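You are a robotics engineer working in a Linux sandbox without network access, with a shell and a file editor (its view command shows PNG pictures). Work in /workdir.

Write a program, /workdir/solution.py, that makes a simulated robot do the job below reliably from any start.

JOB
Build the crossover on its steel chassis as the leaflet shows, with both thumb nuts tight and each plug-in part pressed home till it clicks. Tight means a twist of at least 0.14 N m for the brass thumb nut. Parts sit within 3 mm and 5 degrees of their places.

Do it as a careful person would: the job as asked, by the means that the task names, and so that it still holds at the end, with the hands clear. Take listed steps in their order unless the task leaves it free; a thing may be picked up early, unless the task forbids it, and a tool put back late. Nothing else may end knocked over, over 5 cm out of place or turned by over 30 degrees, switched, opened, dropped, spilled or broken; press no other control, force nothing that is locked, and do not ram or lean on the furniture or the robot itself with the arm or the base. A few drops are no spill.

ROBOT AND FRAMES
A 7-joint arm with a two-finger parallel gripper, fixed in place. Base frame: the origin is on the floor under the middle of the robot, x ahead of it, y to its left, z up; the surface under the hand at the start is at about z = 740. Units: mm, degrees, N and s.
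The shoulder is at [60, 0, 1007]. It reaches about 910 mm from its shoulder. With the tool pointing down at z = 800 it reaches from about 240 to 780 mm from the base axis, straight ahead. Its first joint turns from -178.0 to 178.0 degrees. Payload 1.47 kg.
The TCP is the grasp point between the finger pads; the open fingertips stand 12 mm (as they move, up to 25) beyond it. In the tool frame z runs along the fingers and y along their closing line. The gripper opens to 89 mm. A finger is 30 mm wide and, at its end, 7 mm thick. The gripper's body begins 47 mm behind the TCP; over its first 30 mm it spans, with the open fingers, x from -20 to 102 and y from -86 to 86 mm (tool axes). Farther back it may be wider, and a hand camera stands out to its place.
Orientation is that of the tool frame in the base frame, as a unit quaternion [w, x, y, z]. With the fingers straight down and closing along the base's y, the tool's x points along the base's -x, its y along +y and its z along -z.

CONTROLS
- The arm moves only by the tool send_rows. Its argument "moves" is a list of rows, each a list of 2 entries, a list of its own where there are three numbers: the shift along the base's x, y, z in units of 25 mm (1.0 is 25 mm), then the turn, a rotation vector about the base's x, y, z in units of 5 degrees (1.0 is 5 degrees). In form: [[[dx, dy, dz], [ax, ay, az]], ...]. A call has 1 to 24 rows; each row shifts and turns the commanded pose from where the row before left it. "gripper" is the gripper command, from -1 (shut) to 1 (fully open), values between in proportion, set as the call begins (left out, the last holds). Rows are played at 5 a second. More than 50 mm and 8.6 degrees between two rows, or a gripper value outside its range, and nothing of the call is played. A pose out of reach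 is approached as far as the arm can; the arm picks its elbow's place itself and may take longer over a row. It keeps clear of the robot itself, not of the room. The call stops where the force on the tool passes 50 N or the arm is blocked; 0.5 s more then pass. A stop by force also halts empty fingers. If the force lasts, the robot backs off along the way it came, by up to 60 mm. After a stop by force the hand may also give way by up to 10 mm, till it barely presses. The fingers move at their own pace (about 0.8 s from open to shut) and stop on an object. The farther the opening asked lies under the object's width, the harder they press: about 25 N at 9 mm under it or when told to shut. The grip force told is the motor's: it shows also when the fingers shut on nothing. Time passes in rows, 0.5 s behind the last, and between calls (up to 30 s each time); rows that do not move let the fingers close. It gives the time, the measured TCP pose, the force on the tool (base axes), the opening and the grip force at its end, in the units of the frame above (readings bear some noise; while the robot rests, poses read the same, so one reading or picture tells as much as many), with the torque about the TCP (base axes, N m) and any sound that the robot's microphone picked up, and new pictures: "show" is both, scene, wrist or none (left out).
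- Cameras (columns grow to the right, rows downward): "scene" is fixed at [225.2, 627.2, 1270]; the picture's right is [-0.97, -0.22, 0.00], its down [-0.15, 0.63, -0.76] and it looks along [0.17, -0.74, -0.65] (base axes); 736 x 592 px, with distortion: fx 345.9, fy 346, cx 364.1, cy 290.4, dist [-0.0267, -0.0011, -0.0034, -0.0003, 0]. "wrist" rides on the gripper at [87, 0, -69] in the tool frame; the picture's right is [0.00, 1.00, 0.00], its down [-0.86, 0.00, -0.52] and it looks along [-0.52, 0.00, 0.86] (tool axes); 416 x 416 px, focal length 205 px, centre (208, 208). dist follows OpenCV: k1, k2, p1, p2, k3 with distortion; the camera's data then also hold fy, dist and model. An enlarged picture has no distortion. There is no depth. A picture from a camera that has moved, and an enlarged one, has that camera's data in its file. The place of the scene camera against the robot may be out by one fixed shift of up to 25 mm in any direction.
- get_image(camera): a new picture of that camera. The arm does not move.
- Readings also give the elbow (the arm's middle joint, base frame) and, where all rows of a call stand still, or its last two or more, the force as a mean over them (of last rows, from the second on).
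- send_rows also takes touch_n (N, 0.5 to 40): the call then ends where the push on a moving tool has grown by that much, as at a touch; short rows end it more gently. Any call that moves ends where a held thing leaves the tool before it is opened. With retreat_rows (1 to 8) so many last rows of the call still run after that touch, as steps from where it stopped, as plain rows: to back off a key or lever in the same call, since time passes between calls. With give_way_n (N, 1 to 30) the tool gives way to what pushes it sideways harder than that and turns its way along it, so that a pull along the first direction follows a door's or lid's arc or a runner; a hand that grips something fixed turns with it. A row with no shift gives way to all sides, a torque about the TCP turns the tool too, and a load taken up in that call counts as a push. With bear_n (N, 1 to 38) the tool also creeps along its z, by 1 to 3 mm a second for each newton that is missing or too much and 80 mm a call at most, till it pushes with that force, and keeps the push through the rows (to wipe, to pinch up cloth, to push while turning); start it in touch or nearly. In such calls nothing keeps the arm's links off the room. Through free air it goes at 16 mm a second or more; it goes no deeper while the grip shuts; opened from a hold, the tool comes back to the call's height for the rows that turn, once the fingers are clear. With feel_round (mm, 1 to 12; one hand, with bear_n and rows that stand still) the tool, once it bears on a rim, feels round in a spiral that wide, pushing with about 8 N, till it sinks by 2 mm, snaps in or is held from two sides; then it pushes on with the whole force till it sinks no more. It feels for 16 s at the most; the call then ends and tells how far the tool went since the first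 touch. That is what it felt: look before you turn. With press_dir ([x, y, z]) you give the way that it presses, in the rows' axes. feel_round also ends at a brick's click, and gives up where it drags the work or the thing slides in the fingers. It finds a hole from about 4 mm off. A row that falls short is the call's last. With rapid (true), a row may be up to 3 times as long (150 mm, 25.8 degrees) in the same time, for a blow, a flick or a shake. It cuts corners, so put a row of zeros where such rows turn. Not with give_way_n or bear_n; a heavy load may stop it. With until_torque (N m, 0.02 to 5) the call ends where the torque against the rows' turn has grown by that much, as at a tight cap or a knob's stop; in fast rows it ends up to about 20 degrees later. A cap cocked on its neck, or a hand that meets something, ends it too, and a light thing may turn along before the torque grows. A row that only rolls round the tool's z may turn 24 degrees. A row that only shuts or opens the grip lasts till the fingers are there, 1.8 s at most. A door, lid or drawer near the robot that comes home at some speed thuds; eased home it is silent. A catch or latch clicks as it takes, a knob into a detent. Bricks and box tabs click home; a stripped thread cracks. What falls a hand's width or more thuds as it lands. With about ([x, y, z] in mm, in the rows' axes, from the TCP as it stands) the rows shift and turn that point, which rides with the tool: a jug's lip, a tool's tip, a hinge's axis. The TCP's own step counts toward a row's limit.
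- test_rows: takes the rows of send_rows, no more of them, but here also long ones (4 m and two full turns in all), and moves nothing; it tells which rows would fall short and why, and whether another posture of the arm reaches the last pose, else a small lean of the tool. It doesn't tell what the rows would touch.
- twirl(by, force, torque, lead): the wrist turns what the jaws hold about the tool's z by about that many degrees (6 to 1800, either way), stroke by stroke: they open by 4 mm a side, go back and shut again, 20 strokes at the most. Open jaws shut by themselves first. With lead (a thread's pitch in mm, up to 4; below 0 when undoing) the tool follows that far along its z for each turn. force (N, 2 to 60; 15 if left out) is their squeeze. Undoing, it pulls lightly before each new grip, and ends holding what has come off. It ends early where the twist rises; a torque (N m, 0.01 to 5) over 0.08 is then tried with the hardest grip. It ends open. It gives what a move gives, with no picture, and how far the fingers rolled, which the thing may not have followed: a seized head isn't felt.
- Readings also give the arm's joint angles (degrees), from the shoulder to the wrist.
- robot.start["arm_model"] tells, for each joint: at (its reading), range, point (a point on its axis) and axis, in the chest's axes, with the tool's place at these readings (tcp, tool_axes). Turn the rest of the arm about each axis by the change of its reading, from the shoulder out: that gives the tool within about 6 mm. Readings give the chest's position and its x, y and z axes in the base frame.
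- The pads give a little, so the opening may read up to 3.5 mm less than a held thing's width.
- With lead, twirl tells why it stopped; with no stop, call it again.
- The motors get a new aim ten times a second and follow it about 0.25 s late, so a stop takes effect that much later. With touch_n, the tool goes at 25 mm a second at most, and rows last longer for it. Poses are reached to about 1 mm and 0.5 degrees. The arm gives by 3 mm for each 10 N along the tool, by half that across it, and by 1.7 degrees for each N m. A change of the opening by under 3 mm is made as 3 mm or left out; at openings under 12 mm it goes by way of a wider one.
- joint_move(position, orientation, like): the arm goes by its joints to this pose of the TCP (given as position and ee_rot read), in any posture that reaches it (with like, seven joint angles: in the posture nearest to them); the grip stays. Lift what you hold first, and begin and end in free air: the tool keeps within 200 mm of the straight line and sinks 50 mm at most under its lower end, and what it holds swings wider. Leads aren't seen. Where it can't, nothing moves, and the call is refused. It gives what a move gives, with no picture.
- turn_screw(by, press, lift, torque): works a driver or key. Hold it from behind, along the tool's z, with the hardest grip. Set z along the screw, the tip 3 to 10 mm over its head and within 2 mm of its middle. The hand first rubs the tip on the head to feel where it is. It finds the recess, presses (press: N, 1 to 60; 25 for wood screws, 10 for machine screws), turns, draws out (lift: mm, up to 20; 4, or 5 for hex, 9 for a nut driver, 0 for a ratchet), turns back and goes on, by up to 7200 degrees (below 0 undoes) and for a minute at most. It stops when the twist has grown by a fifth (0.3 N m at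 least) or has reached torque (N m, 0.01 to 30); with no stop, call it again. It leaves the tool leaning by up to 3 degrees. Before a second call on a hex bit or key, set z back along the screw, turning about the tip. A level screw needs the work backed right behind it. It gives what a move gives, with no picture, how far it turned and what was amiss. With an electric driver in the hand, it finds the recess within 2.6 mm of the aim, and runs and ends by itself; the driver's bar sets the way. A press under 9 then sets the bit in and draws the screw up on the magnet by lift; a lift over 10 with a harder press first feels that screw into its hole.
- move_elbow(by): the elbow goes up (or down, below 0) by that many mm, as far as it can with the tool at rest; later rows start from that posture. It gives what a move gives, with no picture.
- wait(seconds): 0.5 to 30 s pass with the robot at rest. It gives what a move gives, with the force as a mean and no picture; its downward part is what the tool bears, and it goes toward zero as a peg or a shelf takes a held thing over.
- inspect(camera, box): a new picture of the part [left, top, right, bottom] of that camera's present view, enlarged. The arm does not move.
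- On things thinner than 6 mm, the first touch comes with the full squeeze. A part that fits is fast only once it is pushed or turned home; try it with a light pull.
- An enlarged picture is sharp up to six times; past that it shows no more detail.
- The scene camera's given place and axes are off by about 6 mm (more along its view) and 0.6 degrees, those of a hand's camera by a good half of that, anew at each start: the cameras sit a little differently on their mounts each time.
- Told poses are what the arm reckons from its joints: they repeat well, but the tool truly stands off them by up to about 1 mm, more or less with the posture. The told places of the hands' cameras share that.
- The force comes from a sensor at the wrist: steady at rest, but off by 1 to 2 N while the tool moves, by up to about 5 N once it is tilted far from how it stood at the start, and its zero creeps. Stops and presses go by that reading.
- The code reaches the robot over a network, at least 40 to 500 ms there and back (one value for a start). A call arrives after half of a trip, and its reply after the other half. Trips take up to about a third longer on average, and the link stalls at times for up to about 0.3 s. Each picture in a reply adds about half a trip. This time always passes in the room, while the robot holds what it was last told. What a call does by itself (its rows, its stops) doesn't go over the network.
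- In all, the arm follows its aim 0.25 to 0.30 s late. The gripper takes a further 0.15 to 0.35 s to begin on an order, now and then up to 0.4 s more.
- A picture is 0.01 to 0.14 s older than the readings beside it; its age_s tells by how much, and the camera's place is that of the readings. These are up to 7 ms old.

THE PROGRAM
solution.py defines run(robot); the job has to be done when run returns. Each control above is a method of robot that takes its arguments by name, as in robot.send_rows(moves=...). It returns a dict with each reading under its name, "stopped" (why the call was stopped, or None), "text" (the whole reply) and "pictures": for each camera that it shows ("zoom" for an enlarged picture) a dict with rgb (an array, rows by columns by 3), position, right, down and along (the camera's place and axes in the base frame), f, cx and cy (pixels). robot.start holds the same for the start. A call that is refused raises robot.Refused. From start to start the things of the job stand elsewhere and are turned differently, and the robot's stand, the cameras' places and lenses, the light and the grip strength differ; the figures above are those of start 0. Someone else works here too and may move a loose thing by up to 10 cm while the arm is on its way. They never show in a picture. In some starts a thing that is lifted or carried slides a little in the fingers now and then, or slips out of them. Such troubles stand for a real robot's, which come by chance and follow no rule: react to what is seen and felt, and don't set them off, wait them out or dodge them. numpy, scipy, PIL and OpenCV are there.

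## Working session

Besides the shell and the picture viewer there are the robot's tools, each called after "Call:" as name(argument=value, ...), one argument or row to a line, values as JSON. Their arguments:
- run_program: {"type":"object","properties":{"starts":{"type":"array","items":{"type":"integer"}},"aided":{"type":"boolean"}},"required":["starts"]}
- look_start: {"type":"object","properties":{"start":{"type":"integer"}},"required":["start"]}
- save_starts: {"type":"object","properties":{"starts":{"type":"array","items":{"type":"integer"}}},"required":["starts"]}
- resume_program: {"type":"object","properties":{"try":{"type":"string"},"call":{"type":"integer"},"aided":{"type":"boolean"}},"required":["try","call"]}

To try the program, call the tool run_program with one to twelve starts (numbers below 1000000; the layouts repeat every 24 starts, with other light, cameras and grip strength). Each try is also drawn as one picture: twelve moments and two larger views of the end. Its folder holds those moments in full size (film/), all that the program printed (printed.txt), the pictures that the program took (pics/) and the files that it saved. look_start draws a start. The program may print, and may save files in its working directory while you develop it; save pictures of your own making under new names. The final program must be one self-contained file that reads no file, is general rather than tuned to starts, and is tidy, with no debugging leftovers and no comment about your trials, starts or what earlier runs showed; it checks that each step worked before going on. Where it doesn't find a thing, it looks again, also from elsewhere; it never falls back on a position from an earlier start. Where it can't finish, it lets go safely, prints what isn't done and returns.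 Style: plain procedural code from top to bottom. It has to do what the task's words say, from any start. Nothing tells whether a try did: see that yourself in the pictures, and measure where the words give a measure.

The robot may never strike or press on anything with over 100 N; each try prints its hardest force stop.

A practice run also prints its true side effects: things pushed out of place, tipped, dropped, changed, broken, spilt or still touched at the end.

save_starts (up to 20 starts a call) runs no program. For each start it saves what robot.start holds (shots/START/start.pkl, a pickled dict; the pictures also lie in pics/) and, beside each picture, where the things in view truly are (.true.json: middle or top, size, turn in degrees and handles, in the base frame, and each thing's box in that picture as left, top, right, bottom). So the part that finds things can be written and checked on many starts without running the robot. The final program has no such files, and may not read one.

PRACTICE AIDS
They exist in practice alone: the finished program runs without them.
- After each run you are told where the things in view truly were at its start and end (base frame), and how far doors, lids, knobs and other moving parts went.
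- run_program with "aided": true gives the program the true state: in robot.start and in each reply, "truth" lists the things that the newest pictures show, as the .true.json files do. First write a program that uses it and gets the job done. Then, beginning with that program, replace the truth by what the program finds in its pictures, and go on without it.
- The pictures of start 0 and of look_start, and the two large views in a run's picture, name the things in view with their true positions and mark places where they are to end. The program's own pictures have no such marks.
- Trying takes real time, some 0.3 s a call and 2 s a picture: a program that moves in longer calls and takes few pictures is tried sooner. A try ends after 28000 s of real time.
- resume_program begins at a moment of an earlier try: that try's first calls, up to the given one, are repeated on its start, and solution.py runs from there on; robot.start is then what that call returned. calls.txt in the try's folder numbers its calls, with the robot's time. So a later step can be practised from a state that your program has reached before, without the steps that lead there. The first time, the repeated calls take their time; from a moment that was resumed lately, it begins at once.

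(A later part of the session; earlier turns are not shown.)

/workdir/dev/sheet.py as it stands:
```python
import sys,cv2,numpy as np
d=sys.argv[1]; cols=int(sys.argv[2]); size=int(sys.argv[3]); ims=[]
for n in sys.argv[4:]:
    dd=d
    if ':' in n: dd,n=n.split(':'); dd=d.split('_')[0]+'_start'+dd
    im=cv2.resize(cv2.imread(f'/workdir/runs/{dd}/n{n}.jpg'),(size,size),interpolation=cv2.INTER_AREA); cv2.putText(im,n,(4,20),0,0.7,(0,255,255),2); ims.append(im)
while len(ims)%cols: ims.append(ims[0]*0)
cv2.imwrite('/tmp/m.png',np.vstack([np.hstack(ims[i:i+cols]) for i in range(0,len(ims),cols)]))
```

Call:
run_program(
  starts=[124,125,126,127,128,129,130,131,132,133,134,135],
)

```text
start 124: the program ran to its end; ended at 1731 s after 943 calls; force stops 0; side effects: none; picture: runs/023_start124/film.png
truly, at the start (base frame, mm): crossover chassis middle [637.0, 168.0, 770.0], turned 98.0 degrees; nylon spacer middle [513.0, 455.0, 746.0], turned -131.0 degrees; nylon spacer middle [530.0, 388.0, 746.0], turned 134.0 degrees; nylon spacer middle [564.0, 432.0, 754.0], turned 19.0 degrees; circuit board middle [627.0, 493.0, 772.0], turned -23.0 degrees; large copper coil middle [754.0, -14.0, 760.0], turned 110.0 degrees; small copper coil middle [797.0, -98.0, 754.0], turned -75.0 degrees; brass thumb nut middle [783.0, -239.0, 749.0], turned -35.0 degrees; brass thumb nut middle [651.0, -245.0, 746.0], turned 66.0 degrees; can capacitor middle [802.0, -162.0, 757.0], turned -29.0 degrees; can capacitor middle [560.0, -196.0, 758.0], turned 53.0 degrees; film capacitor middle [630.0, -124.0, 757.0], turned -70.0 degrees; film capacitor middle [603.0, -195.0, 755.0], turned 58.0 degrees; ceramic resistor middle [566.0, -54.0, 754.0],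 turned 138.0 degrees; ceramic resistor middle [678.0, -129.0, 754.0], turned 78.0 degrees; terminal plug middle [549.0, -117.0, 756.0], turned -129.0 degrees
truly, at the end (base frame, mm): crossover chassis middle [637.0, 168.0, 770.0], turned 98.0 degrees; nylon spacer middle [593.0, 56.0, 757.0], turned 45.0 degrees; circuit board middle [638.0, 168.0, 775.0], turned 98.0 degrees; large copper coil middle [623.0, 95.0, 779.0], turned 178.0 degrees; small copper coil middle [648.0, 246.0, 777.0], turned -158.0 degrees; brass thumb nut middle [648.0, 246.0, 793.0], turned 89.0 degrees; brass thumb nut middle [622.0, 95.0, 798.0], turned -30.0 degrees; can capacitor middle [590.0, 192.0, 787.0], turned 10.0 degrees; can capacitor middle [587.0, 236.0, 783.0], turned 42.0 degrees; film capacitor middle [596.0, 146.0, 781.0], turned -82.0 degrees; film capacitor middle [679.0, 199.0, 779.0], turned 99.0 degrees; ceramic resistor middle [672.0, 101.0, 777.0], turned -81.0 degrees; ceramic resistor middle [702.0, 109.0, 777.0], turned -82.0 degrees; terminal plug middle [685.0, 155.0, 778.0], turned -81.0 degrees; crossover leaflet middle [943.0, 106.0, 873.0], turned -89.0 degrees; component board middle [665.0, -110.0, 744.0], turned -90.0 degrees
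practice mode plain
Setback: the blue can is not where it was.
Setback: no blue can is to be seen.
Setback: the blue can is not where it was.
Setback: the blue can is not where it was.
Setback: the fingers did not close on the red capacitor as they should.
Setback: the red capacitor is not where it was.
The crossover is built.

start 125: the program ran to its end; ended at 1907 s after 974 calls; force stops 0; side effects: none; picture: runs/023_start125/film.png
truly, at the start (base frame, mm): crossover chassis middle [572.0, 132.0, 770.0], turned -154.0 degrees; nylon spacer middle [547.0, 454.0, 754.0], turned 26.0 degrees; nylon spacer middle [580.0, 529.0, 754.0], turned 121.0 degrees; nylon spacer middle [596.0, 298.0, 754.0], turned 53.0 degrees; nylon spacer middle [561.0, 366.0, 754.0], turned -105.0 degrees; circuit board middle [735.0, 418.0, 772.0], turned 1.0 degrees; large copper coil middle [761.0, -50.0, 760.0], turned 27.0 degrees; small copper coil middle [796.0, -169.0, 755.0], turned 30.0 degrees; brass thumb nut middle [724.0, -276.0, 754.0], turned 57.0 degrees; brass thumb nut middle [628.0, -288.0, 750.0], turned 173.0 degrees; can capacitor middle [677.0, -57.0, 761.0], turned -75.0 degrees; can capacitor middle [669.0, -217.0, 758.0], turned 45.0 degrees; film capacitor middle [527.0, -162.0, 753.0], turned 40.0 degrees; film capacitor middle [623.0, -221.0, 755.0], turned 1.0 degrees; ceramic resistor middle [529.0, -109.0, 751.0], turned -43.0 degrees; ceramic resistor middle [564.0, -213.0, 754.0], turned -144.0 degrees
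truly, at the end (base frame, mm): crossover chassis middle [572.0, 132.0, 770.0], turned -154.0 degrees; nylon spacer middle [451.0, 139.0, 757.0], turned 31.0 degrees; nylon spacer middle [639.0, 232.0, 757.0], turned 99.0 degrees; circuit board middle [572.0, 132.0, 775.0], turned -154.0 degrees; large copper coil middle [646.0, 141.0, 779.0], turned 22.0 degrees; small copper coil middle [494.0, 118.0, 777.0], turned 61.0 degrees; brass thumb nut middle [646.0, 141.0, 798.0], turned 57.0 degrees; brass thumb nut middle [495.0, 119.0, 793.0], turned -52.0 degrees; can capacitor middle [564.0, 79.0, 787.0], turned -119.0 degrees; can capacitor middle [523.0, 63.0, 783.0], turned 161.0 degrees; film capacitor middle [606.0, 98.0, 781.0], turned 27.0 degrees; film capacitor middle [530.0, 161.0, 779.0], turned 26.0 degrees; ceramic resistor middle [626.0, 185.0, 777.0], turned 26.0 degrees; ceramic resistor middle [608.0, 211.0, 777.0], turned 26.0 degrees; terminal plug middle [570.0, 181.0, 778.0], turned 26.0 degrees; circuit board rest middle [665.0, 410.0, 750.0], turned -90.0 degrees
practice mode shift
practice shift spacer [-25.2 -2.11 0.00]
Setback: the chassis is not where it was.
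Setback: the large coil does not lie flat on its seat.
Setback: a swing was cut short: the held thing left the tool; the commanded pose is now the measured one.
Setback: a swing was cut short: the held thing left the tool; the commanded pose is now the measured one.
Setback: the black can sits askew in the fingers.
The crossover is built.

start 126: the program ran to its end; ended at 1074 s after 705 calls; force stops 0; side effects: none; picture: runs/023_start126/film.png
truly, at the start (base frame, mm): crossover chassis middle [681.0, 219.0, 770.0], turned -92.0 degrees; nylon spacer middle [564.0, 327.0, 746.0], turned 53.0 degrees; circuit board middle [513.0, 496.0, 768.0], turned -130.0 degrees; large copper coil middle [740.0, 15.0, 760.0], turned -90.0 degrees; small copper coil middle [716.0, -52.0, 757.0], turned -31.0 degrees; brass thumb nut middle [775.0, -151.0, 754.0], turned -58.0 degrees; brass thumb nut middle [708.0, -114.0, 754.0], turned 65.0 degrees; can capacitor middle [670.0, 20.0, 768.0], turned -90.0 degrees; can capacitor middle [629.0, 4.0, 758.0], turned -13.0 degrees; film capacitor middle [641.0, -56.0, 757.0], turned -103.0 degrees; film capacitor middle [560.0, -4.0, 755.0], turned 130.0 degrees; ceramic resistor middle [595.0, -137.0, 754.0], turned 86.0 degrees; ceramic resistor middle [529.0, -78.0, 749.0], turned 88.0 degrees; terminal plug middle [530.0, -133.0, 748.0], turned -150.0 degrees; blue shorts middle [453.0, -343.0, 830.0], its own corners (two of the hem, then the upper outer ends) [[473.0, -299.0, 807.0], [324.0, -316.0, 765.0], [343.0, -412.0, 773.0], [486.0, -419.0, 764.0]], the middle of its top edge [385.0, -355.0, 780.0], 18% lying open; beige shorts middle [450.0, -333.0, 770.0], its own corners (two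 of the hem, then the upper outer ends) [[459.0, -288.0, 745.0], [328.0, -298.0, 745.0], [330.0, -402.0, 749.0], [479.0, -427.0, 746.0]], the middle of its top edge [373.0, -354.0, 745.0], 18% lying open
truly, at the end (base frame, mm): crossover chassis middle [607.0, 218.0, 770.0], turned -100.0 degrees; circuit board middle [607.0, 219.0, 775.0], turned -100.0 degrees; large copper coil middle [644.0, 283.0, 779.0], turned 155.0 degrees; small copper coil middle [572.0, 149.0, 777.0], turned 35.0 degrees; brass thumb nut middle [639.0, 291.0, 802.0], turned -144.0 degrees; brass thumb nut middle [420.0, 320.0, 746.0], turned 123.0 degrees; can capacitor middle [670.0, 20.0, 768.0], turned -90.0 degrees; can capacitor middle [630.0, 4.0, 758.0], turned -14.0 degrees; film capacitor middle [641.0, -56.0, 757.0], turned -103.0 degrees; film capacitor middle [560.0, -4.0, 755.0], turned 130.0 degrees; ceramic resistor middle [595.0, -137.0, 754.0], turned 86.0 degrees; ceramic resistor middle [529.0, -78.0, 749.0], turned 88.0 degrees; terminal plug middle [530.0, -133.0, 748.0], turned -150.0 degrees; component board middle [665.0, -60.0, 744.0], turned -90.0 degrees; crossover leaflet middle [945.0, 209.0, 873.0], turned -90.0 degrees; circuit board rest middle [665.0, 510.0, 750.0], turned -90.0 degrees
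practice mode shift
Setback: a move was cut short: stopped in row 3: the held thing left the tool; the commanded pose is now the measured one.
Setback: the nut does not run down its stud.
Setback: a move was cut short: stopped in row 4: the force on the tool changed by as much as was asked; the commanded pose now lies on the row's line, as far along as the tool got.
Setback: a move was cut short: stopped in row 4: the force on the tool changed by as much as was asked; the commanded pose now lies on the row's line, as far along as the tool got.
practice shift nut [-25.3 4.5 0.00]
Setback: the board is not where it was.
Setback: a move was cut short: stopped in row 4: the force on the tool changed by as much as was asked; the commanded pose now lies on the row's line, as far along as the tool got.
Setback: that may not be the nut.
Setback: a move was cut short: stopped in row 4: the force on the tool changed by as much as was asked; the commanded pose now lies on the row's line, as far along as the tool got.
Setback: a move was cut short: stopped in row 4: the force on the tool changed by as much as was asked; the commanded pose now lies on the row's line, as far along as the tool got.
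Setback: a move was cut short: stopped in row 4: the force on the tool changed by as much as was asked; the commanded pose now lies on the row's line, as far along as the tool got.
Not done: nut, nut, blue can, black can, yellow capacitor, red capacitor, white resistor, grey resistor, terminal plug

start 127: the program ran to its end; ended at 1982 s after 1121 calls; force stops 0; side effects: none; picture: runs/023_start127/film.png
truly, at the start (base frame, mm): crossover chassis middle [719.0, 186.0, 770.0], turned -89.0 degrees; nylon spacer middle [569.0, 602.0, 746.0], turned -103.0 degrees; nylon spacer middle [523.0, 467.0, 746.0], turned -70.0 degrees; nylon spacer middle [578.0, 283.0, 746.0], turned 118.0 degrees; nylon spacer middle [598.0, 364.0, 754.0], turned -91.0 degrees; circuit board middle [630.0, 501.0, 772.0], turned 20.0 degrees; large copper coil middle [745.0, -186.0, 760.0], turned -11.0 degrees; small copper coil middle [679.0, 20.0, 755.0], turned -1.0 degrees; brass thumb nut middle [793.0, -2.0, 750.0], turned 93.0 degrees; brass thumb nut middle [663.0, -229.0, 754.0], turned -10.0 degrees; can capacitor middle [741.0, -8.0, 761.0], turned -60.0 degrees; can capacitor middle [625.0, -137.0, 758.0], turned 13.0 degrees; film capacitor middle [669.0, -115.0, 757.0], turned 26.0 degrees; film capacitor middle [585.0, -38.0, 755.0], turned -33.0 degrees; ceramic resistor middle [546.0, -146.0, 754.0], turned 71.0 degrees; ceramic resistor middle [681.0, -50.0, 754.0], turned 123.0 degrees
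truly, at the end (base frame, mm): crossover chassis middle [620.0, 174.0, 770.0], turned -76.0 degrees; circuit board middle [620.0, 173.0, 775.0], turned -76.0 degrees; large copper coil middle [628.0, 247.0, 779.0], turned -61.0 degrees; small copper coil middle [617.0, 95.0, 777.0], turned 58.0 degrees; brass thumb nut middle [616.0, 96.0, 793.0], turned 88.0 degrees; brass thumb nut middle [627.0, 248.0, 798.0], turned -55.0 degrees; can capacitor middle [670.0, 154.0, 787.0], turned -104.0 degrees; can capacitor middle [677.0, 111.0, 783.0], turned 25.0 degrees; film capacitor middle [660.0, 199.0, 781.0], turned 103.0 degrees; film capacitor middle [582.0, 139.0, 779.0], turned -76.0 degrees; ceramic resistor middle [580.0, 237.0, 777.0], turned -76.0 degrees; ceramic resistor middle [551.0, 226.0, 777.0], turned 104.0 degrees; terminal plug middle [572.0, 182.0, 778.0], turned -77.0 degrees; circuit board rest middle [665.0, 460.0, 750.0], turned -90.0 degrees; component board middle [665.0, -110.0, 744.0], turned -90.0 degrees; crossover leaflet middle [933.0, 127.0, 873.0], turned -91.0 degrees
practice mode shift
Setback: the spacer has slipped out.
Setback: a swing was cut short: the held thing left the tool; the commanded pose is now the measured one.
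practice shift spacer [-9.2 -39.4 0.00]
Setback: the chassis is not where it was.
Setback: the large coil does not go on.
Setback: a move was cut short: stopped in row 1: the held thing left the tool; the commanded pose is now the measured one.
Setback: a swing was cut short: the held thing left the tool; the commanded pose is now the measured one.
Setback: the fingers met something at the red capacitor: stopped in row 11: the force on the tool changed by as much as was asked; the commanded pose now lies on the row's line, as far along as the tool got.
Setback: the fingers met something at the red capacitor: stopped in row 13: the force on the tool changed by as much as was asked; the commanded pose now lies on the row's line, as far along as the tool got.
The crossover is built.

start 128: the program ran to its end; ended at 1760 s after 914 calls; force stops 0; side effects: none; picture: runs/023_start128/film.png
truly, at the start (base frame, mm): crossover chassis middle [737.0, 175.0, 770.0], turned -87.0 degrees; nylon spacer middle [541.0, 483.0, 746.0], turned 146.0 degrees; nylon spacer middle [582.0, 354.0, 746.0], turned 163.0 degrees; nylon spacer middle [612.0, 269.0, 746.0], turned -90.0 degrees; circuit board middle [668.0, 512.0, 772.0], turned -165.0 degrees; large copper coil middle [709.0, -22.0, 760.0], turned 12.0 degrees; small copper coil middle [762.0, -127.0, 757.0], turned -143.0 degrees; brass thumb nut middle [849.0, -215.0, 751.0], turned -94.0 degrees; brass thumb nut middle [550.0, -241.0, 746.0], turned -115.0 degrees; can capacitor middle [776.0, 27.0, 757.0], turned 52.0 degrees; can capacitor middle [656.0, -129.0, 758.0], turned 7.0 degrees; film capacitor middle [658.0, -90.0, 757.0], turned 153.0 degrees; film capacitor middle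 [596.0, -146.0, 755.0], turned -92.0 degrees; ceramic resistor middle [717.0, -202.0, 754.0], turned -74.0 degrees; ceramic resistor middle [574.0, -46.0, 746.0], turned -73.0 degrees; terminal plug middle [612.0, -193.0, 756.0], turned 83.0 degrees
truly, at the end (base frame, mm): crossover chassis middle [634.0, 156.0, 770.0], turned -87.0 degrees; circuit board middle [634.0, 156.0, 775.0], turned -87.0 degrees; large copper coil middle [655.0, 227.0, 779.0], turned -90.0 degrees; small copper coil middle [616.0, 80.0, 777.0], turned -52.0 degrees; brass thumb nut middle [616.0, 80.0, 793.0], turned 134.0 degrees; brass thumb nut middle [656.0, 227.0, 798.0], turned 160.0 degrees; can capacitor middle [680.0, 128.0, 787.0], turned 102.0 degrees; can capacitor middle [678.0, 84.0, 783.0], turned -143.0 degrees; film capacitor middle [678.0, 174.0, 781.0], turned -88.0 degrees; film capacitor middle [590.0, 130.0, 779.0], turned 93.0 degrees; ceramic resistor middle [607.0, 226.0, 777.0], turned -87.0 degrees; ceramic resistor middle [576.0, 221.0, 777.0], turned -88.0 degrees; terminal plug middle [588.0, 173.0, 778.0], turned -87.0 degrees; component board middle [715.0, -110.0, 744.0], turned -90.0 degrees; circuit board rest middle [715.0, 460.0, 750.0], turned -90.0 degrees; crossover leaflet middle [982.0, 233.0, 873.0], turned -91.0 degrees
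practice mode shift
practice shift blue can [-35.4 -23.5 0.00]
Setback: the board is not where it was.
The crossover is built.

start 129: the program ran to its end; ended at 1391 s after 723 calls; force stops 0; side effects: none; picture: runs/023_start129/film.png
truly, at the start (base frame, mm): crossover chassis middle [677.0, 132.0, 770.0], turned -93.0 degrees; nylon spacer middle [676.0, 516.0, 754.0], turned -30.0 degrees; nylon spacer middle [532.0, 533.0, 746.0], turned 53.0 degrees; nylon spacer middle [563.0, 365.0, 754.0], turned -11.0 degrees; nylon spacer middle [552.0, 243.0, 746.0], turned -10.0 degrees; circuit board middle [678.0, 385.0, 772.0], turned 7.0 degrees; large copper coil middle [701.0, -70.0, 760.0], turned -125.0 degrees; small copper coil middle [791.0, -160.0, 756.0], turned -127.0 degrees; brass thumb nut middle [714.0, -199.0, 754.0], turned -105.0 degrees; brass thumb nut middle [649.0, -275.0, 754.0], turned -15.0 degrees; can capacitor middle [783.0, -302.0, 753.0], turned -138.0 degrees; can capacitor middle [648.0, -139.0, 758.0], turned -44.0 degrees; film capacitor middle [549.0, -146.0, 757.0], turned 168.0 degrees; film capacitor middle [614.0, -212.0, 755.0], turned -15.0 degrees; ceramic resistor middle [590.0, -90.0, 757.0], turned -90.0 degrees; ceramic resistor middle [665.0, -202.0, 754.0], turned 180.0 degrees
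truly, at the end (base frame, mm): crossover chassis middle [627.0, 121.0, 770.0], turned -111.0 degrees; circuit board middle [627.0, 121.0, 775.0], turned -111.0 degrees; large copper coil middle [675.0, 179.0, 779.0], turned 120.0 degrees; small copper coil middle [580.0, 59.0, 777.0], turned -73.0 degrees; brass thumb nut middle [682.0, 185.0, 802.0], turned 125.0 degrees; brass thumb nut middle [655.0, 188.0, 802.0], turned -68.0 degrees; can capacitor middle [783.0, -302.0, 753.0], turned -138.0 degrees; can capacitor middle [648.0, -139.0, 758.0], turned -44.0 degrees; film capacitor middle [549.0, -146.0, 757.0], turned 168.0 degrees; film capacitor middle [614.0, -212.0, 755.0], turned -15.0 degrees; ceramic resistor middle [590.0, -90.0, 757.0], turned -90.0 degrees; ceramic resistor middle [665.0, -202.0, 754.0], turned 180.0 degrees; terminal plug middle [665.0, -233.0, 756.0], turned -98.0 degrees; circuit board rest middle [665.0, 410.0, 750.0], turned -90.0 degrees; crossover leaflet middle [918.0, 169.0, 873.0], turned -90.0 degrees; component board middle [665.0, -160.0, 744.0], turned -90.0 degrees
practice mode unscrew
Setback: a move was cut short: stopped in row 4: the held thing left the tool; the commanded pose is now the measured one.
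Setback: a move was cut short: stopped in row 4: the held thing left the tool; the commanded pose is now the measured one.
Setback: practice: the nut binds on its stud.
Setback: the nut does not run down its stud.
Setback: the nut is no longer there.
Setback: the nut is not where it was.
Setback: a move was cut short: stopped in row 4: the force on the tool changed by as much as was asked; the commanded pose now lies on the row's line, as far along as the tool got.
Setback: a move was cut short: stopped in row 4: the force on the tool changed by as much as was asked; the commanded pose now lies on the row's line, as far along as the tool got.
Setback: a move was cut short: stopped in row 4: the force on the tool changed by as much as was asked; the commanded pose now lies on the row's line, as far along as the tool got.
Setback: a move was cut short: stopped in row 4: the force on the tool changed by as much as was asked; the commanded pose now lies on the row's line, as far along as the tool got.
Setback: that may not be the nut.
Setback: the nut does not run down its stud.
Not done: nut, nut, blue can, black can, yellow capacitor, red capacitor, white resistor, grey resistor, terminal plug

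start 130: the program ran to its end; ended at 1921 s after 979 calls; force stops 0; side effects: none; picture: runs/023_start130/film.png
truly, at the start (base frame, mm): crossover chassis middle [601.0, 74.0, 770.0], turned -4.0 degrees; circuit board middle [594.0, 346.0, 772.0], turned -66.0 degrees; large copper coil middle [765.0, -123.0, 760.0], turned -7.0 degrees; small copper coil middle [744.0, -211.0, 757.0], turned -88.0 degrees; brass thumb nut middle [769.0, -321.0, 754.0], turned 126.0 degrees; brass thumb nut middle [605.0, -342.0, 748.0], turned -77.0 degrees; can capacitor middle [664.0, -33.0, 753.0], turned -74.0 degrees; can capacitor middle [627.0, -152.0, 758.0], turned -91.0 degrees; film capacitor middle [525.0, -202.0, 749.0], turned 75.0 degrees; film capacitor middle [632.0, -296.0, 760.0], turned -88.0 degrees; ceramic resistor middle [666.0, -147.0, 754.0], turned -87.0 degrees; ceramic resistor middle [582.0, -190.0, 754.0], turned -52.0 degrees; terminal plug middle [563.0, -258.0, 756.0], turned -133.0 degrees; circuit board rest middle [665.0, 360.0, 750.0], turned -90.0 degrees
truly, at the end (base frame, mm): crossover chassis middle [601.0, 74.0, 770.0], turned -4.0 degrees; circuit board middle [601.0, 74.0, 775.0], turned -4.0 degrees; large copper coil middle [533.0, 104.0, 779.0], turned -9.0 degrees; small copper coil middle [675.0, 46.0, 777.0], turned -62.0 degrees; brass thumb nut middle [533.0, 103.0, 798.0], turned 152.0 degrees; brass thumb nut middle [675.0, 47.0, 793.0], turned 166.0 degrees; can capacitor middle [634.0, 115.0, 787.0], turned -19.0 degrees; can capacitor middle [678.0, 108.0, 783.0], turned 105.0 degrees; film capacitor middle [589.0, 120.0, 781.0], turned -5.0 degrees; film capacitor middle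 [622.0, 27.0, 779.0], turned -4.0 degrees; ceramic resistor middle [528.0, 55.0, 777.0], turned -4.0 degrees; ceramic resistor middle [530.0, 24.0, 777.0], turned -4.0 degrees; terminal plug middle [578.0, 30.0, 778.0], turned -4.0 degrees; component board middle [669.0, -209.0, 744.0], turned -88.0 degrees; crossover leaflet middle [904.0, 164.0, 873.0], turned -90.0 degrees; circuit board rest middle [665.0, 360.0, 750.0], turned -90.0 degrees
practice mode shift
Setback: a swing was cut short: the held thing left the tool; the commanded pose is now the measured one.
Setback: a move was cut short: stopped in row 1: the held thing left the tool; the commanded pose is now the measured one.
Setback: a swing was cut short: the held thing left the tool; the commanded pose is now the measured one.
practice shift board [-50.3 47.6 0.00]
Setback: the board does not go on.
Setback: a move was cut short: stopped in row 4: the held thing left the tool; the commanded pose is now the measured one.
The crossover is built.

start 131: the program ran to its end; ended at 1802 s after 853 calls; force stops 0; side effects: none; picture: runs/023_start131/film.png
truly, at the start (base frame, mm): crossover chassis middle [685.0, 162.0, 770.0], turned -85.0 degrees; nylon spacer middle [648.0, 582.0, 754.0], turned -58.0 degrees; nylon spacer middle [533.0, 350.0, 746.0], turned -165.0 degrees; circuit board middle [554.0, 435.0, 770.0], turned 144.0 degrees; large copper coil middle [740.0, -35.0, 760.0], turned -90.0 degrees; small copper coil middle [790.0, -129.0, 756.0], turned 19.0 degrees; brass thumb nut middle [727.0, -242.0, 751.0], turned -175.0 degrees; brass thumb nut middle [671.0, -213.0, 754.0], turned -56.0 degrees; can capacitor middle [670.0, -30.0, 768.0], turned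 -90.0 degrees; can capacitor middle [527.0, -90.0, 750.0], turned -130.0 degrees; film capacitor middle [590.0, -152.0, 757.0], turned 6.0 degrees; film capacitor middle [535.0, -174.0, 752.0], turned 167.0 degrees; ceramic resistor middle [615.0, -197.0, 754.0], turned 166.0 degrees; ceramic resistor middle [660.0, -76.0, 754.0], turned 125.0 degrees; terminal plug middle [539.0, -40.0, 755.0], turned 41.0 degrees
truly, at the end (base frame, mm): crossover chassis middle [661.0, 164.0, 770.0], turned -75.0 degrees; circuit board middle [661.0, 164.0, 775.0], turned -76.0 degrees; large copper coil middle [668.0, 238.0, 779.0], turned -175.0 degrees; small copper coil middle [658.0, 86.0, 777.0], turned 122.0 degrees; brass thumb nut middle [659.0, 86.0, 793.0], turned -36.0 degrees; brass thumb nut middle [667.0, 238.0, 798.0], turned -46.0 degrees; can capacitor middle [711.0, 145.0, 787.0], turned -61.0 degrees; can capacitor middle [718.0, 102.0, 783.0], turned 27.0 degrees; film capacitor middle [701.0, 190.0, 781.0], turned -76.0 degrees; film capacitor middle [623.0, 129.0, 779.0], turned 104.0 degrees; ceramic resistor middle [620.0, 227.0, 777.0], turned -76.0 degrees; ceramic resistor middle [591.0, 216.0, 777.0], turned 104.0 degrees; terminal plug middle [613.0, 172.0, 778.0], turned 104.0 degrees; component board middle [665.0, -110.0, 744.0], turned -90.0 degrees; circuit board rest middle [665.0, 460.0, 750.0], turned -90.0 degrees; crossover leaflet middle [948.0, 186.0, 873.0], turned -93.0 degrees
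practice mode plain
Setback: a swing was cut short: the held thing left the tool; the commanded pose is now the measured one.
Setback: a move was cut short: stopped in row 4: the held thing left the tool; the commanded pose is now the measured one.
Setback: the red capacitor is not where it was.
The crossover is built.

start 132: the program ran to its end; ended at 2035 s after 881 calls; force stops 0; side effects: none; picture: runs/023_start132/film.png
truly, at the start (base frame, mm): crossover chassis middle [641.0, 72.0, 770.0], turned -85.0 degrees; nylon spacer middle [523.0, 397.0, 746.0], turned 69.0 degrees; nylon spacer middle [438.0, 416.0, 746.0], turned -61.0 degrees; nylon spacer middle [547.0, 293.0, 754.0], turned 129.0 degrees; nylon spacer middle [663.0, 246.0, 754.0], turned -123.0 degrees; circuit board middle [652.0, 373.0, 772.0], turned -15.0 degrees; large copper coil middle [756.0, -126.0, 760.0], turned -80.0 degrees; small copper coil middle [768.0, -243.0, 757.0], turned -48.0 degrees; brass thumb nut middle [774.0, -338.0, 750.0], turned 163.0 degrees; brass thumb nut middle [638.0, -328.0, 754.0], turned 129.0 degrees; can capacitor middle [680.0, -105.0, 761.0], turned -58.0 degrees; can capacitor middle [676.0, -170.0, 758.0], turned -3.0 degrees; film capacitor middle [524.0, -211.0, 753.0], turned -163.0 degrees; film capacitor middle [624.0, -260.0, 755.0], turned -60.0 degrees; ceramic resistor middle [590.0, -140.0, 757.0], turned -90.0 degrees; ceramic resistor middle [550.0, -139.0, 754.0], turned 87.0 degrees
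truly, at the end (base frame, mm): crossover chassis middle [641.0, 71.0, 770.0], turned -85.0 degrees; circuit board middle [642.0, 71.0, 775.0], turned -85.0 degrees; large copper coil middle [660.0, 142.0, 779.0], turned -158.0 degrees; small copper coil middle [627.0, -6.0, 777.0], turned 36.0 degrees; brass thumb nut middle [626.0, -6.0, 793.0], turned 137.0 degrees; brass thumb nut middle [660.0, 143.0, 798.0], turned 31.0 degrees; can capacitor middle [689.0, 45.0, 787.0], turned -112.0 degrees; can capacitor middle [689.0, 1.0, 783.0], turned -115.0 degrees; film capacitor middle [686.0, 91.0, 781.0], turned -85.0 degrees; film capacitor middle [600.0, 43.0, 779.0], turned 95.0 degrees; ceramic resistor middle [612.0, 140.0, 777.0], turned -85.0 degrees; ceramic resistor middle [581.0, 133.0, 777.0], turned -84.0 degrees; terminal plug middle [596.0, 87.0, 778.0], turned -84.0 degrees; circuit board rest middle [665.0, 360.0, 750.0], turned -90.0 degrees; crossover leaflet middle [921.0, 9.0, 873.0], turned -90.0 degrees; component board middle [665.0, -210.0, 744.0], turned -90.0 degrees
practice mode unscrew
Setback: a swing was cut short: the held thing left the tool; the commanded pose is now the measured one.
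Setback: practice: the nut binds on its stud.
Setback: a move was cut short: stopped in row 4: the held thing left the tool; the commanded pose is now the measured one.
Setback: the nut is no longer there.
Setback: the nut is not where it was.
The crossover is built.

start 133: the program ran to its end; ended at 1973 s after 831 calls; force stops 0; side effects: none; picture: runs/023_start133/film.png
truly, at the start (base frame, mm): crossover chassis middle [588.0, 121.0, 770.0], turned 172.0 degrees; nylon spacer middle [508.0, 441.0, 746.0], turned -100.0 degrees; nylon spacer middle [434.0, 400.0, 746.0], turned -66.0 degrees; nylon spacer middle [550.0, 243.0, 746.0], turned 19.0 degrees; nylon spacer middle [524.0, 325.0, 746.0], turned 174.0 degrees; circuit board middle [669.0, 444.0, 772.0], turned -10.0 degrees; large copper coil middle [740.0, -85.0, 760.0], turned -90.0 degrees; small copper coil middle [775.0, -179.0, 757.0], turned 14.0 degrees; brass thumb nut middle [795.0, -126.0, 748.0], turned 21.0 degrees; brass thumb nut middle [463.0, -291.0, 746.0], turned -85.0 degrees; can capacitor middle [693.0, 5.0, 753.0], turned -124.0 degrees; can capacitor middle [690.0, -110.0, 758.0], turned -29.0 degrees; film capacitor middle [527.0, -109.0, 749.0], turned -78.0 degrees; film capacitor middle [653.0, -235.0, 755.0], turned -108.0 degrees; ceramic resistor middle [665.0, -177.0, 754.0], turned 70.0 degrees; ceramic resistor middle [574.0, -137.0, 754.0], turned 158.0 degrees
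truly, at the end (base frame, mm): crossover chassis middle [587.0, 120.0, 770.0], turned 172.0 degrees; nylon spacer middle [475.0, 75.0, 757.0], turned 10.0 degrees; nylon spacer middle [683.0, 46.0, 757.0], turned -89.0 degrees; circuit board middle [587.0, 120.0, 775.0], turned 172.0 degrees; large copper coil middle [654.0, 86.0, 779.0], turned -38.0 degrees; small copper coil middle [515.0, 153.0, 777.0], turned 16.0 degrees; brass thumb nut middle [653.0, 86.0, 798.0], turned 168.0 degrees; brass thumb nut middle [516.0, 152.0, 792.0], turned 151.0 degrees; can capacitor middle [552.0, 81.0, 787.0], turned 177.0 degrees; can capacitor middle [509.0, 91.0, 783.0], turned -109.0 degrees; film capacitor middle [597.0, 74.0, 781.0], turned -8.0 degrees; film capacitor middle [570.0, 168.0, 779.0], turned 172.0 degrees; ceramic resistor middle [662.0, 134.0, 777.0], turned 172.0 degrees; ceramic resistor middle [662.0, 165.0, 777.0], turned -8.0 degrees; terminal plug middle [613.0, 162.0, 778.0], turned -8.0 degrees; circuit board rest middle [665.0, 410.0, 750.0], turned -90.0 degrees
practice mode unscrew
Setback: practice: the nut binds on its stud.
Setback: the terminal plug sits askew in the fingers.
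The crossover is built.

start 134: the program ran to its end; ended at 1491 s after 767 calls; force stops 0; side effects: none; picture: runs/023_start134/film.png
truly, at the start (base frame, mm): crossover chassis middle [665.0, 120.0, 770.0], turned -90.0 degrees; nylon spacer middle [464.0, 396.0, 746.0], turned -64.0 degrees; nylon spacer middle [625.0, 286.0, 754.0], turned -81.0 degrees; nylon spacer middle [547.0, 220.0, 746.0], turned 102.0 degrees; circuit board middle [671.0, 411.0, 772.0], turned 143.0 degrees; large copper coil middle [772.0, -48.0, 760.0], turned 166.0 degrees; small copper coil middle [767.0, -213.0, 757.0], turned -152.0 degrees; brass thumb nut middle [775.0, -268.0, 754.0], turned 34.0 degrees; brass thumb nut middle [708.0, -287.0, 750.0], turned -17.0 degrees; can capacitor middle [758.0, -140.0, 761.0], turned 18.0 degrees; can capacitor middle [645.0, -140.0, 758.0], turned 7.0 degrees; film capacitor middle [660.0, -195.0, 762.0], turned -90.0 degrees; film capacitor middle [567.0, -209.0, 755.0], turned 120.0 degrees; ceramic resistor middle [562.0, -147.0, 754.0], turned -89.0 degrees; ceramic resistor middle [610.0, -230.0, 754.0], turned -70.0 degrees; terminal plug middle [522.0, -213.0, 748.0], turned -21.0 degrees
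truly, at the end (base frame, mm): crossover chassis middle [640.0, 122.0, 770.0], turned -100.0 degrees; circuit board middle [640.0, 122.0, 775.0], turned -100.0 degrees; large copper coil middle [677.0, 186.0, 779.0], turned 59.0 degrees; small copper coil middle [605.0, 52.0, 777.0], turned -86.0 degrees; brass thumb nut middle [677.0, 186.0, 798.0], turned 35.0 degrees; brass thumb nut middle [606.0, 52.0, 793.0], turned 109.0 degrees; can capacitor middle [679.0, 85.0, 787.0], turned -24.0 degrees; can capacitor middle [667.0, 42.0, 783.0], turned -34.0 degrees; film capacitor middle [688.0, 130.0, 781.0], turned 80.0 degrees; film capacitor middle [592.0, 106.0, 779.0], turned -100.0 degrees; ceramic resistor middle [629.0, 197.0, 777.0], turned 80.0 degrees; ceramic resistor middle [598.0, 198.0, 777.0], turned 80.0 degrees; terminal plug middle [600.0, 149.0, 778.0], turned 80.0 degrees; circuit board rest middle [682.0, 407.0, 750.0], turned -90.0 degrees; crossover leaflet middle [940.0, 119.0, 873.0], turned -87.0 degrees; component board middle [665.0, -160.0, 744.0], turned -90.0 degrees
practice mode plain
Setback: the blue can is no longer there.
Setback: the blue can is not where it was.
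The crossover is built.

start 135: the program ran to its end; ended at 1554 s after 850 calls; force stops 0; side effects: none; picture: runs/023_start135/film.png
truly, at the start (base frame, mm): crossover chassis middle [721.0, 185.0, 770.0], turned -87.0 degrees; nylon spacer middle [482.0, 528.0, 746.0], turned -58.0 degrees; nylon spacer middle [507.0, 457.0, 746.0], turned 24.0 degrees; nylon spacer middle [574.0, 358.0, 746.0], turned 87.0 degrees; nylon spacer middle [590.0, 269.0, 746.0], turned -6.0 degrees; circuit board middle [695.0, 489.0, 772.0], turned -173.0 degrees; large copper coil middle [816.0, -6.0, 760.0], turned 148.0 degrees; small copper coil middle [775.0, -113.0, 757.0], turned 154.0 degrees; brass thumb nut middle [834.0, -177.0, 754.0], turned 129.0 degrees; brass thumb nut middle [646.0, -247.0, 746.0], turned 105.0 degrees; can capacitor middle [711.0, 4.0, 761.0], turned 56.0 degrees; can capacitor middle [735.0, -52.0, 758.0], turned 23.0 degrees; film capacitor middle [638.0, -192.0, 757.0], turned 88.0 degrees; film capacitor middle [671.0, -113.0, 755.0], turned 49.0 degrees; ceramic resistor middle [640.0, -40.0, 757.0], turned -90.0 degrees; ceramic resistor middle [599.0, -93.0, 754.0], turned 13.0 degrees
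truly, at the end (base frame, mm): crossover chassis middle [620.0, 164.0, 770.0], turned -100.0 degrees; circuit board middle [621.0, 164.0, 775.0], turned -100.0 degrees; large copper coil middle [657.0, 229.0, 779.0], turned 37.0 degrees; small copper coil middle [586.0, 93.0, 777.0], turned -149.0 degrees; brass thumb nut middle [656.0, 229.0, 798.0], turned 127.0 degrees; brass thumb nut middle [586.0, 94.0, 793.0], turned 0.0 degrees; can capacitor middle [659.0, 127.0, 787.0], turned 45.0 degrees; can capacitor middle [648.0, 84.0, 783.0], turned -14.0 degrees; film capacitor middle [668.0, 172.0, 781.0], turned 80.0 degrees; film capacitor middle [572.0, 148.0, 779.0], turned 81.0 degrees; ceramic resistor middle [609.0, 239.0, 777.0], turned -100.0 degrees; ceramic resistor middle [578.0, 240.0, 777.0], turned -99.0 degrees; terminal plug middle [580.0, 191.0, 778.0], turned 81.0 degrees; circuit board rest middle [715.0, 460.0, 750.0], turned -90.0 degrees; component board middle [715.0, -110.0, 744.0], turned -90.0 degrees; crossover leaflet middle [999.0, 208.0, 873.0], turned -90.0 degrees
practice mode plain
Setback: the fingers did not close on the spacer as they should.
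Setback: the spacer is not where it was.
The crossover is built.
```

```bash
cd /workdir; f=runs/023_start126/trace.txt; n=$(grep -n "does not run down" $f | head -1 | cut -d: -f1); sed -n $((n-75)),$((n+70))p $f | grep '^\*' | cut -c1-170; echo; sed -n $((n-32)),$((n))p $f | grep -v '^\*' | cut -c1-330
```

```text
* 354 examine nut 0.49 [707.7 -113.5 754.9] [-0.01 -0.00 1.00] 0.59 pic[79, 80]
* 354 plan nut [-0.00 -0.00 1.00] 1.46 True 0 -1.63 0.00
* 358 hover nut 0.68 [-0.13 0.34 0.00] pic[81]
* 360 grip nut -0.50 [0.21 0.25 0.83]
* 362 SETBACK a move was cut short: stopped in row 3: the held thing left the tool; the commanded pose is now the measured one
* 374 examine nut 0.54 [708.5 -106.0 754.6] [-0.01 0.00 1.00] 0.63 pic[82, 83]
* 378 seat nut 0.07 0.00 [-0.71 0.65 10.2] 0.83 pic[84, 85]
* 382 examine nut 0.49 [774.7 -149.9 754.3] [-0.01 -0.00 1.00] 0.56 pic[86, 87]
* 382 plan nut [-0.00 -0.00 1.00] 14.1 False 10.0 1.39 10.0
* 386 hover nut 0.67 [-0.22 -0.35 -0.00] pic[88]
* 388 grip nut -0.50 [0.10 -0.12 0.66]
* 393 put nut [420.3 320.1 746.4] -0.11
* 400 examine nut 0.56 [420.5 320.9 746.6] [0.00 0.00 1.00] 0.62 pic[89, 90]
* 400 plan nut [0.00 0.00 1.00] 1.50 True 0 -6.0 0.00
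* 404 hover nut 0.59 [-0.38 -0.02 0.00] pic[91]
* 406 grip nut 0.20 [-0.07 -0.08 0.13]
* 412 hold nut 0.55 [0.14 -0.02 0.07] [0.00 -0.13 0.00] pic[92]
* 413 plate board 0.77 [0.32 -0.02 0.76] pic[93, 94]
* 416 down 6.4 [0.49 -0.90] [2.70 -1.00 -1.70]
* 417 twirl 5.6 [-2.87 7.3 3.0] [-0.20 2.20 0.70] 170.0
* 421 home nut 0.11 [0.03 -0.03 3.7] 0.02 pic[95]
* 425 home nut 0.14 [-0.13 0.15 5.0] 0.39 pic[96, 97]
* 425 SETBACK the nut does not run down its stud
* 433 seat nut 0.12 0.24 [-0.12 0.32 6.5] 1.07 pic[98, 99]
* 437 examine nut 0.56 [708.6 -106.1 754.9] [-0.01 0.00 1.00] 0.62 pic[100, 101]
* 437 plan nut [-0.00 0.00 1.00] 1.47 True 0 2.53 0.00
* 441 hover nut 0.68 [-0.41 -0.30 0.00] pic[102]
* 443 grip nut 0.50 [-0.11 -0.25 0.73]
* 449 hold nut 0.54 [0.18 -0.04 0.04] [-0.00 -0.07 0.00] pic[103]
* 450 plate board 0.75 [-0.23 0.44 0.60] pic[104, 105]
* 451 SETBACK a move was cut short: stopped in row 4: the force on the tool changed by as much as was asked; the commanded pose now lies on the row's line, as far along a
* 456 put nut [420.9 320.9 746.7] 0.15
* 463 sight board 0.75 0.75 0.24 [606.3 219.2 767.4] [0.11 -0.01 0.57] -99.9 [0.00 0.00 1.00] pic[106, 107]
* 467 seat nut 0.15 0.29 [-0.09 0.19 6.2] 1.50 pic[108, 109]
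* 471 examine nut 0.51 [420.4 321.5 747.6] [0.00 -0.02 1.00] 0.57 pic[110, 111]
* 471 plan nut [-0.00 0.00 1.00] 1.50 True 0 -5.2 0.00
* 475 hover nut 0.62 [-0.18 -0.20 0.00] pic[112]
* 477 grip nut 0.50 [-0.26 -0.37 0.33]
* 483 hold nut 0.50 [0.10 -0.01 0.01] [0.00 -0.06 -0.00] pic[113]
* 484 plate board 0.76 [0.12 -0.16 0.73] pic[114, 115]
* 485 SETBACK a move was cut short: stopped in row 4: the force on the tool changed by as much as was asked; the commanded pose now lies on the row's line, as far along a
* 490 put nut [420.7 320.6 746.8] 0.29
* 497 sight board 0.68 0.68 0.22 [606.3 219.1 767.4] [0.03 0.02 0.63] -99.9 [0.00 0.00 1.00] pic[116, 117]

395 609.6 send_rows {'moves': 4} p[422.7, 322.8, 845.2] f[0.0, -0.5, 0.1] m[0.09, 0.01, 0.03] w35.5 j[38, 8, 3, 133, 0, 29, -4] 
396 611.3 send_rows {'moves': 1, 'gripper': 1.0} p[422.8, 322.9, 845.1] f[0.2, -0.4, 0.1] m[0.09, 0.04, 0.03] w89.0 j[38, 8, 3, 133, 0, 29, -4] ['mean force: [0.06, -0.49, 0.26]']
397 612.4 send_rows {'moves': 2} p[405.9, 304.1, 843.5] f[-0.1, -0.2, 0.7] m[0.06, 0.01, 0.02] w89.0 j[38, 8, 3, 129, -1, 43, -3] 
399 614.9 joint_move {} p[390.2, 237.1, 843.7] f[0.0, -0.2, 0.4] m[0.05, 0.01, 0.02] w89.0 j[32, -1, 4, 140, 0, 40, -71] 
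401 618.2 send_rows {'moves': 1, 'gripper': -0.29} p[390.2, 237.3, 843.6] f[-0.1, -0.2, 0.4] m[0.05, 0.0, 0.02] w31.7 j[32, -1, 4, 140, 0, 40, -70] ['mean force: [-0.08, -0.28, 0.41]']
402 620.6 joint_move {} p[420.9, 320.7, 843.7] f[-0.1, -0.5, 0.4] m[0.1, -0.01, 0.02] w31.7 j[38, 12, 4, 124, -1, 44, 7] 
403 622.5 send_rows {'moves': 6, 'touch_n': 8} p[420.0, 320.6, 813.6] f[-0.1, -0.4, 0.5] m[0.09, 0.0, 0.01] w31.7 j[41, 16, 0, 125, 0, 40, 6] 
405 626.1 send_rows {'moves': 13, 'touch_n': 4} p[420.0, 320.8, 769.0] f[-0.3, -0.2, 0.9] m[0.05, -0.02, 0.03] w31.7 j[41, 21, 1, 126, 0, 33, 6] 
406 627.6 send_rows {'moves': 1, 'gripper': -1.0} p[419.9, 320.7, 769.0] f[-0.3, -0.3, 0.8] m[0.06, -0.03, 0.03] w21.8 j[41, 21, 1, 126, 0, 33, 6] ['mean force: [-0.28, -0.29, 0.79]']
407 628.7 send_rows {'moves': 2} p[420.1, 320.9, 784.7] f[-0.1, -0.2, 0.1] m[0.05, 0.0, 0.02] w21.8 j[41, 19, 1, 126, 0, 35, 6] 
408 630.3 send_rows {'moves': 4} p[419.6, 320.7, 849.4] f[-0.1, -0.6, 0.1] m[0.11, 0.01, 0.02] w21.8 j[41, 11, 1, 124, 0, 45, 6] 
409 632.1 joint_move {} p[643.3, 282.8, 853.6] f[-0.3, -0.2, 0.3] m[0.05, -0.02, 0.02] w21.8 j[26, 41, 0, 77, 0, 62, 0] 
411 633.7 send_rows {'moves': 3, 'touch_n': 8} p[642.7, 283.4, 841.5] f[-0.1, -0.4, 0.2] m[0.09, 0.01, 0.03] w21.8 j[26, 42, 0, 78, 0, 60, 0] 
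414 636.2 send_rows {'moves': 4, 'touch_n': 8} p[642.7, 283.4, 830.9] f[-0.2, -0.2, 0.2] m[0.06, -0.02, 0.03] w21.8 j[26, 43, 0, 78, 0, 59, 0] 
415 637.2 send_rows {'moves': 1} p[642.8, 283.4, 831.1] f[-0.3, -0.3, 0.2] m[0.06, -0.02, 0.02] w21.8 j[26, 43, 0, 78, 0, 59, 0] 
416 638.5 send_rows {'moves': 6, 'touch_n': 3} p[643.5, 282.3, 826.3] f[2.7, -1.0, -1.7] m[0.02, -0.07, 0.02] w21.8 j[26, 43, 0, 78, 0, 58, 0] ["stopped in row 3: the force on the tool changed by as much as was asked; the commanded pose now lies on the row's line, as far along as the tool got"]
417 658.8 twirl {'by': 300, 'lead': 1.0, 'torque': 0.2} p[640.4, 290.6, 827.5] f[-0.2, 2.2, 0.7] m[0.14, 0.02, 0.03] w13.1 j[23, 43, 4, 78, -3, 59, -8] ['mean force: [-0.83, 2.05, 0.88]', 'fingers rolled: 170.0', 'strokes: 2', 'stopped: the grip shut on nothing']
418 660.1 send_rows {'moves': 1, 'gripper': -0.48} p[640.4, 290.4, 827.5] f[0.0, -0.2, 0.7] m[0.05, 0.0, 0.02] w22.7 j[23, 43, 4, 78, -3, 59, -8] ['mean force: [-0.26, 0.56, 0.7]']
419 661.0 send_rows {'moves': 1} p[640.3, 290.5, 842.8] f[-0.1, -0.3, 0.3] m[0.07, 0.0, 0.02] w22.7 j[23, 42, 4, 77, -3, 61, -8] 
420 663.0 send_rows {'moves': 1, 'gripper': 1.0} p[640.4, 290.4, 843.9] f[-0.1, -0.3, 0.6] m[0.07, 0.01, 0.02] w89.0 j[23, 42, 4, 77, -3, 61, -8] ['mean force: [-0.01, -0.27, 0.66]']
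422 664.4 send_rows {'moves': 1} p[616.5, 274.3, 849.3] f[-0.3, -0.2, 0.8] m[0.06, -0.03, 0.03] w89.0 j[23, 36, 5, 87, -3, 57, -9] 
424 666.2 joint_move {} p[556.7, 226.3, 848.8] f[-0.1, 0.0, 0.8] m[0.03, -0.01, 0.02] w89.0 j[26, 22, -2, 108, 1, 49, 23] 
```

```bash
cd /workdir && python3 dev/sheet.py 023_start126 3 420 92 94 95 96 97 98 && f=runs/023_start129/trace.txt; n=$(grep -n "INJECT unscrew" $f | head -1 | cut -d: -f1); sed -n $((n-8)),$((n+150))p $f | grep '^\*\|twirl' | cut -c1-250 | head -50
```

```text
437 794.2 twirl {'by': 720, 'lead': 1.0, 'torque': 0.2} p[674.1, 178.3, 818.0] f[0.4, -0.1, 0.9] m[0.0, 0.05, -0.02] w32.5 j[17, 42, -1, 82, 1, 56, 36] ['mean force: [0.47, -0.1, 0.79]', 'fingers rolled: 435.0', 'strokes: 5', 'stopped: the twist at t
* 437 twirl 0.06 [0.26 0.64 -1.26] [0.40 -0.10 0.90] 435.0
439 807.1 twirl {'by': 720, 'lead': 1.0, 'torque': 0.2} p[673.6, 178.5, 818.7] f[0.4, -0.1, 0.7] m[0.01, 0.05, -0.02] w32.5 j[17, 42, -2, 82, 2, 56, 38] ['mean force: [0.37, -0.03, 0.8]', 'fingers rolled: 1.0', 'strokes: 2', 'stopped: the twist at th
* 439 twirl 0.06 [-0.24 0.84 -0.56] [0.40 -0.10 0.70] 1.00
* 442 home nut 0.71 [0.02 0.24 1.24] 0.07 pic[97]
* 442 INJECT unscrew
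446 881.7 twirl {'by': -1080, 'lead': -1.0} p[674.2, 178.0, 822.2] f[0.5, -0.2, 0.7] m[0.03, 0.05, 0.0] w33.5 j[-8, 47, 34, 80, -28, 61, -156] ['mean force: [0.39, -0.23, 0.75]', 'fingers rolled: -890.0', 'strokes: 6']
447 956.5 twirl {'by': -1080, 'lead': -1.0} p[673.9, 178.3, 824.6] f[0.4, -0.3, 0.9] m[0.05, 0.04, -0.01] w32.5 j[-7, 47, 34, 79, -28, 62, -156] ['mean force: [0.35, -0.3, 0.82]', 'fingers rolled: -900.0', 'strokes: 6']
448 1000.7 twirl {'by': -1080, 'lead': -1.0} p[674.1, 178.2, 830.7] f[0.4, -0.3, 0.6] m[0.04, 0.04, -0.01] w21.2 j[-7, 47, 34, 80, -28, 63, -156] ['fingers rolled: -540.0', 'strokes: 4', 'stopped: it has come off its thread and is still held']
* 448 SETBACK practice: the nut binds on its stud
* 453 put nut [444.2 212.6 747.3] 0.83
* 460 sight board 0.73 0.73 0.23 [625.9 120.9 767.7] [0.20 -0.10 0.59] -110.6 [-0.00 0.00 1.00] pic[98, 99]
* 464 seat nut 0.06 0.01 [-0.15 0.51 -0.32] 0.50 pic[100, 101]
* 468 examine nut 0.51 [649.1 -275.0 755.4] [-0.02 -0.01 1.00] 0.64 pic[102, 103]
* 468 plan nut [-0.00 -0.00 1.00] 1.51 True 0 -6.8 0.00
* 472 hover nut 0.69 [-0.42 0.35 0.00] pic[104]
* 474 grip nut -0.40 [-0.21 -0.16 0.23]
* 480 hold nut 0.53 [-0.12 -0.03 -0.22] [-0.00 0.13 0.00] pic[105]
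* 481 plate board 0.72 [0.10 -0.20 0.78] pic[106, 107]
* 486 down 6.6 [0.19 0.43] [3.2 0.10 -2.10]
487 1071.1 twirl {'by': 300, 'lead': 1.0, 'torque': 0.2} p[674.7, 172.5, 833.2] f[1.2, -1.6, 1.4] m[0.0, 0.05, -0.01] w10.8 j[14, 40, 2, 82, -2, 58, -5] ['mean force: [1.51, -2.05, 2.02]', 'fingers rolled: 180.0', 'strokes: 2', 'stopped: the grip shu
* 487 twirl 5.6 [0.58 -4.9 8.4] [1.20 -1.60 1.40] 180.0
* 491 home nut 0.15 [0.00 -0.03 8.1] 0.00 pic[108]
* 495 home nut 0.14 [0.06 -0.89 3.9] 0.38 pic[109, 110]
* 495 SETBACK the nut does not run down its stud
* 503 seat nut 0.14 0.20 [0.43 -0.34 6.5] 0.38 pic[111, 112]
* 507 examine nut 0.47 [444.2 212.4 747.6] [-0.03 0.00 1.00] 0.58 pic[113, 114]
* 507 plan nut [-0.00 0.00 1.00] 1.45 True 0 -1.07 0.00
* 511 hover nut 0.09 [0.38 -0.97 -0.00] pic[115]
* 511 SETBACK the nut is no longer there
* 517 seat nut 0.13 0.20 [-0.31 -0.60 5.5] 1.51 pic[116, 117]
* 521 examine nut 0.01 [421.0 196.5 750.8] [0.96 0.28 -0.03] 0.04 pic[118, 119]
* 521 SETBACK the nut is not where it was
* 529 examine nut 0.51 [454.3 273.4 747.5] [-0.01 0.01 1.00] 0.65 pic[120, 121]
* 533 seat nut 0.13 0.17 [-0.30 -0.55 5.4] 1.31 pic[122, 123]
* 537 examine nut 0.52 [454.3 273.3 747.0] [-0.01 0.01 1.00] 0.64 pic[124, 125]
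* 537 plan nut [-0.00 0.00 1.00] 1.47 True 0 -2.62 0.00
* 541 hover nut 0.66 [-0.19 0.19 0.00] pic[126]
* 543 grip nut 0.00 [-0.32 -0.07 -0.37]
* 549 hold nut 0.56 [0.85 -0.00 1.06] [-0.00 0.20 -0.00] pic[127]
* 550 plate board 0.75 [0.76 -0.07 0.50] pic[128, 129]
* 551 SETBACK a move was cut short: stopped in row 4: the force on the tool changed by as much as was asked; the commanded pose now lies on the row's line, as far along as the tool got
* 556 put nut [420.8 319.9 747.6] 1.13
* 563 sight board 0.64 0.64 0.22 [626.7 120.6 768.2] [0.19 -0.28 1.06] -110.8 [-0.00 0.00 1.00] pic[130, 131]
* 567 seat nut 0.11 0.18 [0.22 -0.16 6.4] 0.47 pic[132, 133]
* 571 examine nut 0.50 [420.1 319.5 746.6] [-0.01 0.00 1.00] 0.63 pic[134, 135]
* 571 plan nut [-0.00 0.00 1.00] 1.46 True 0 1.82 0.00
* 575 hover nut 0.67 [-0.01 -0.19 0.00] pic[136]
* 577 grip nut 0.40 [-0.18 0.14 -0.17]
* 583 hold nut 0.52 [0.04 0.01 -0.04] [0.00 -0.03 -0.00] pic[137]
```

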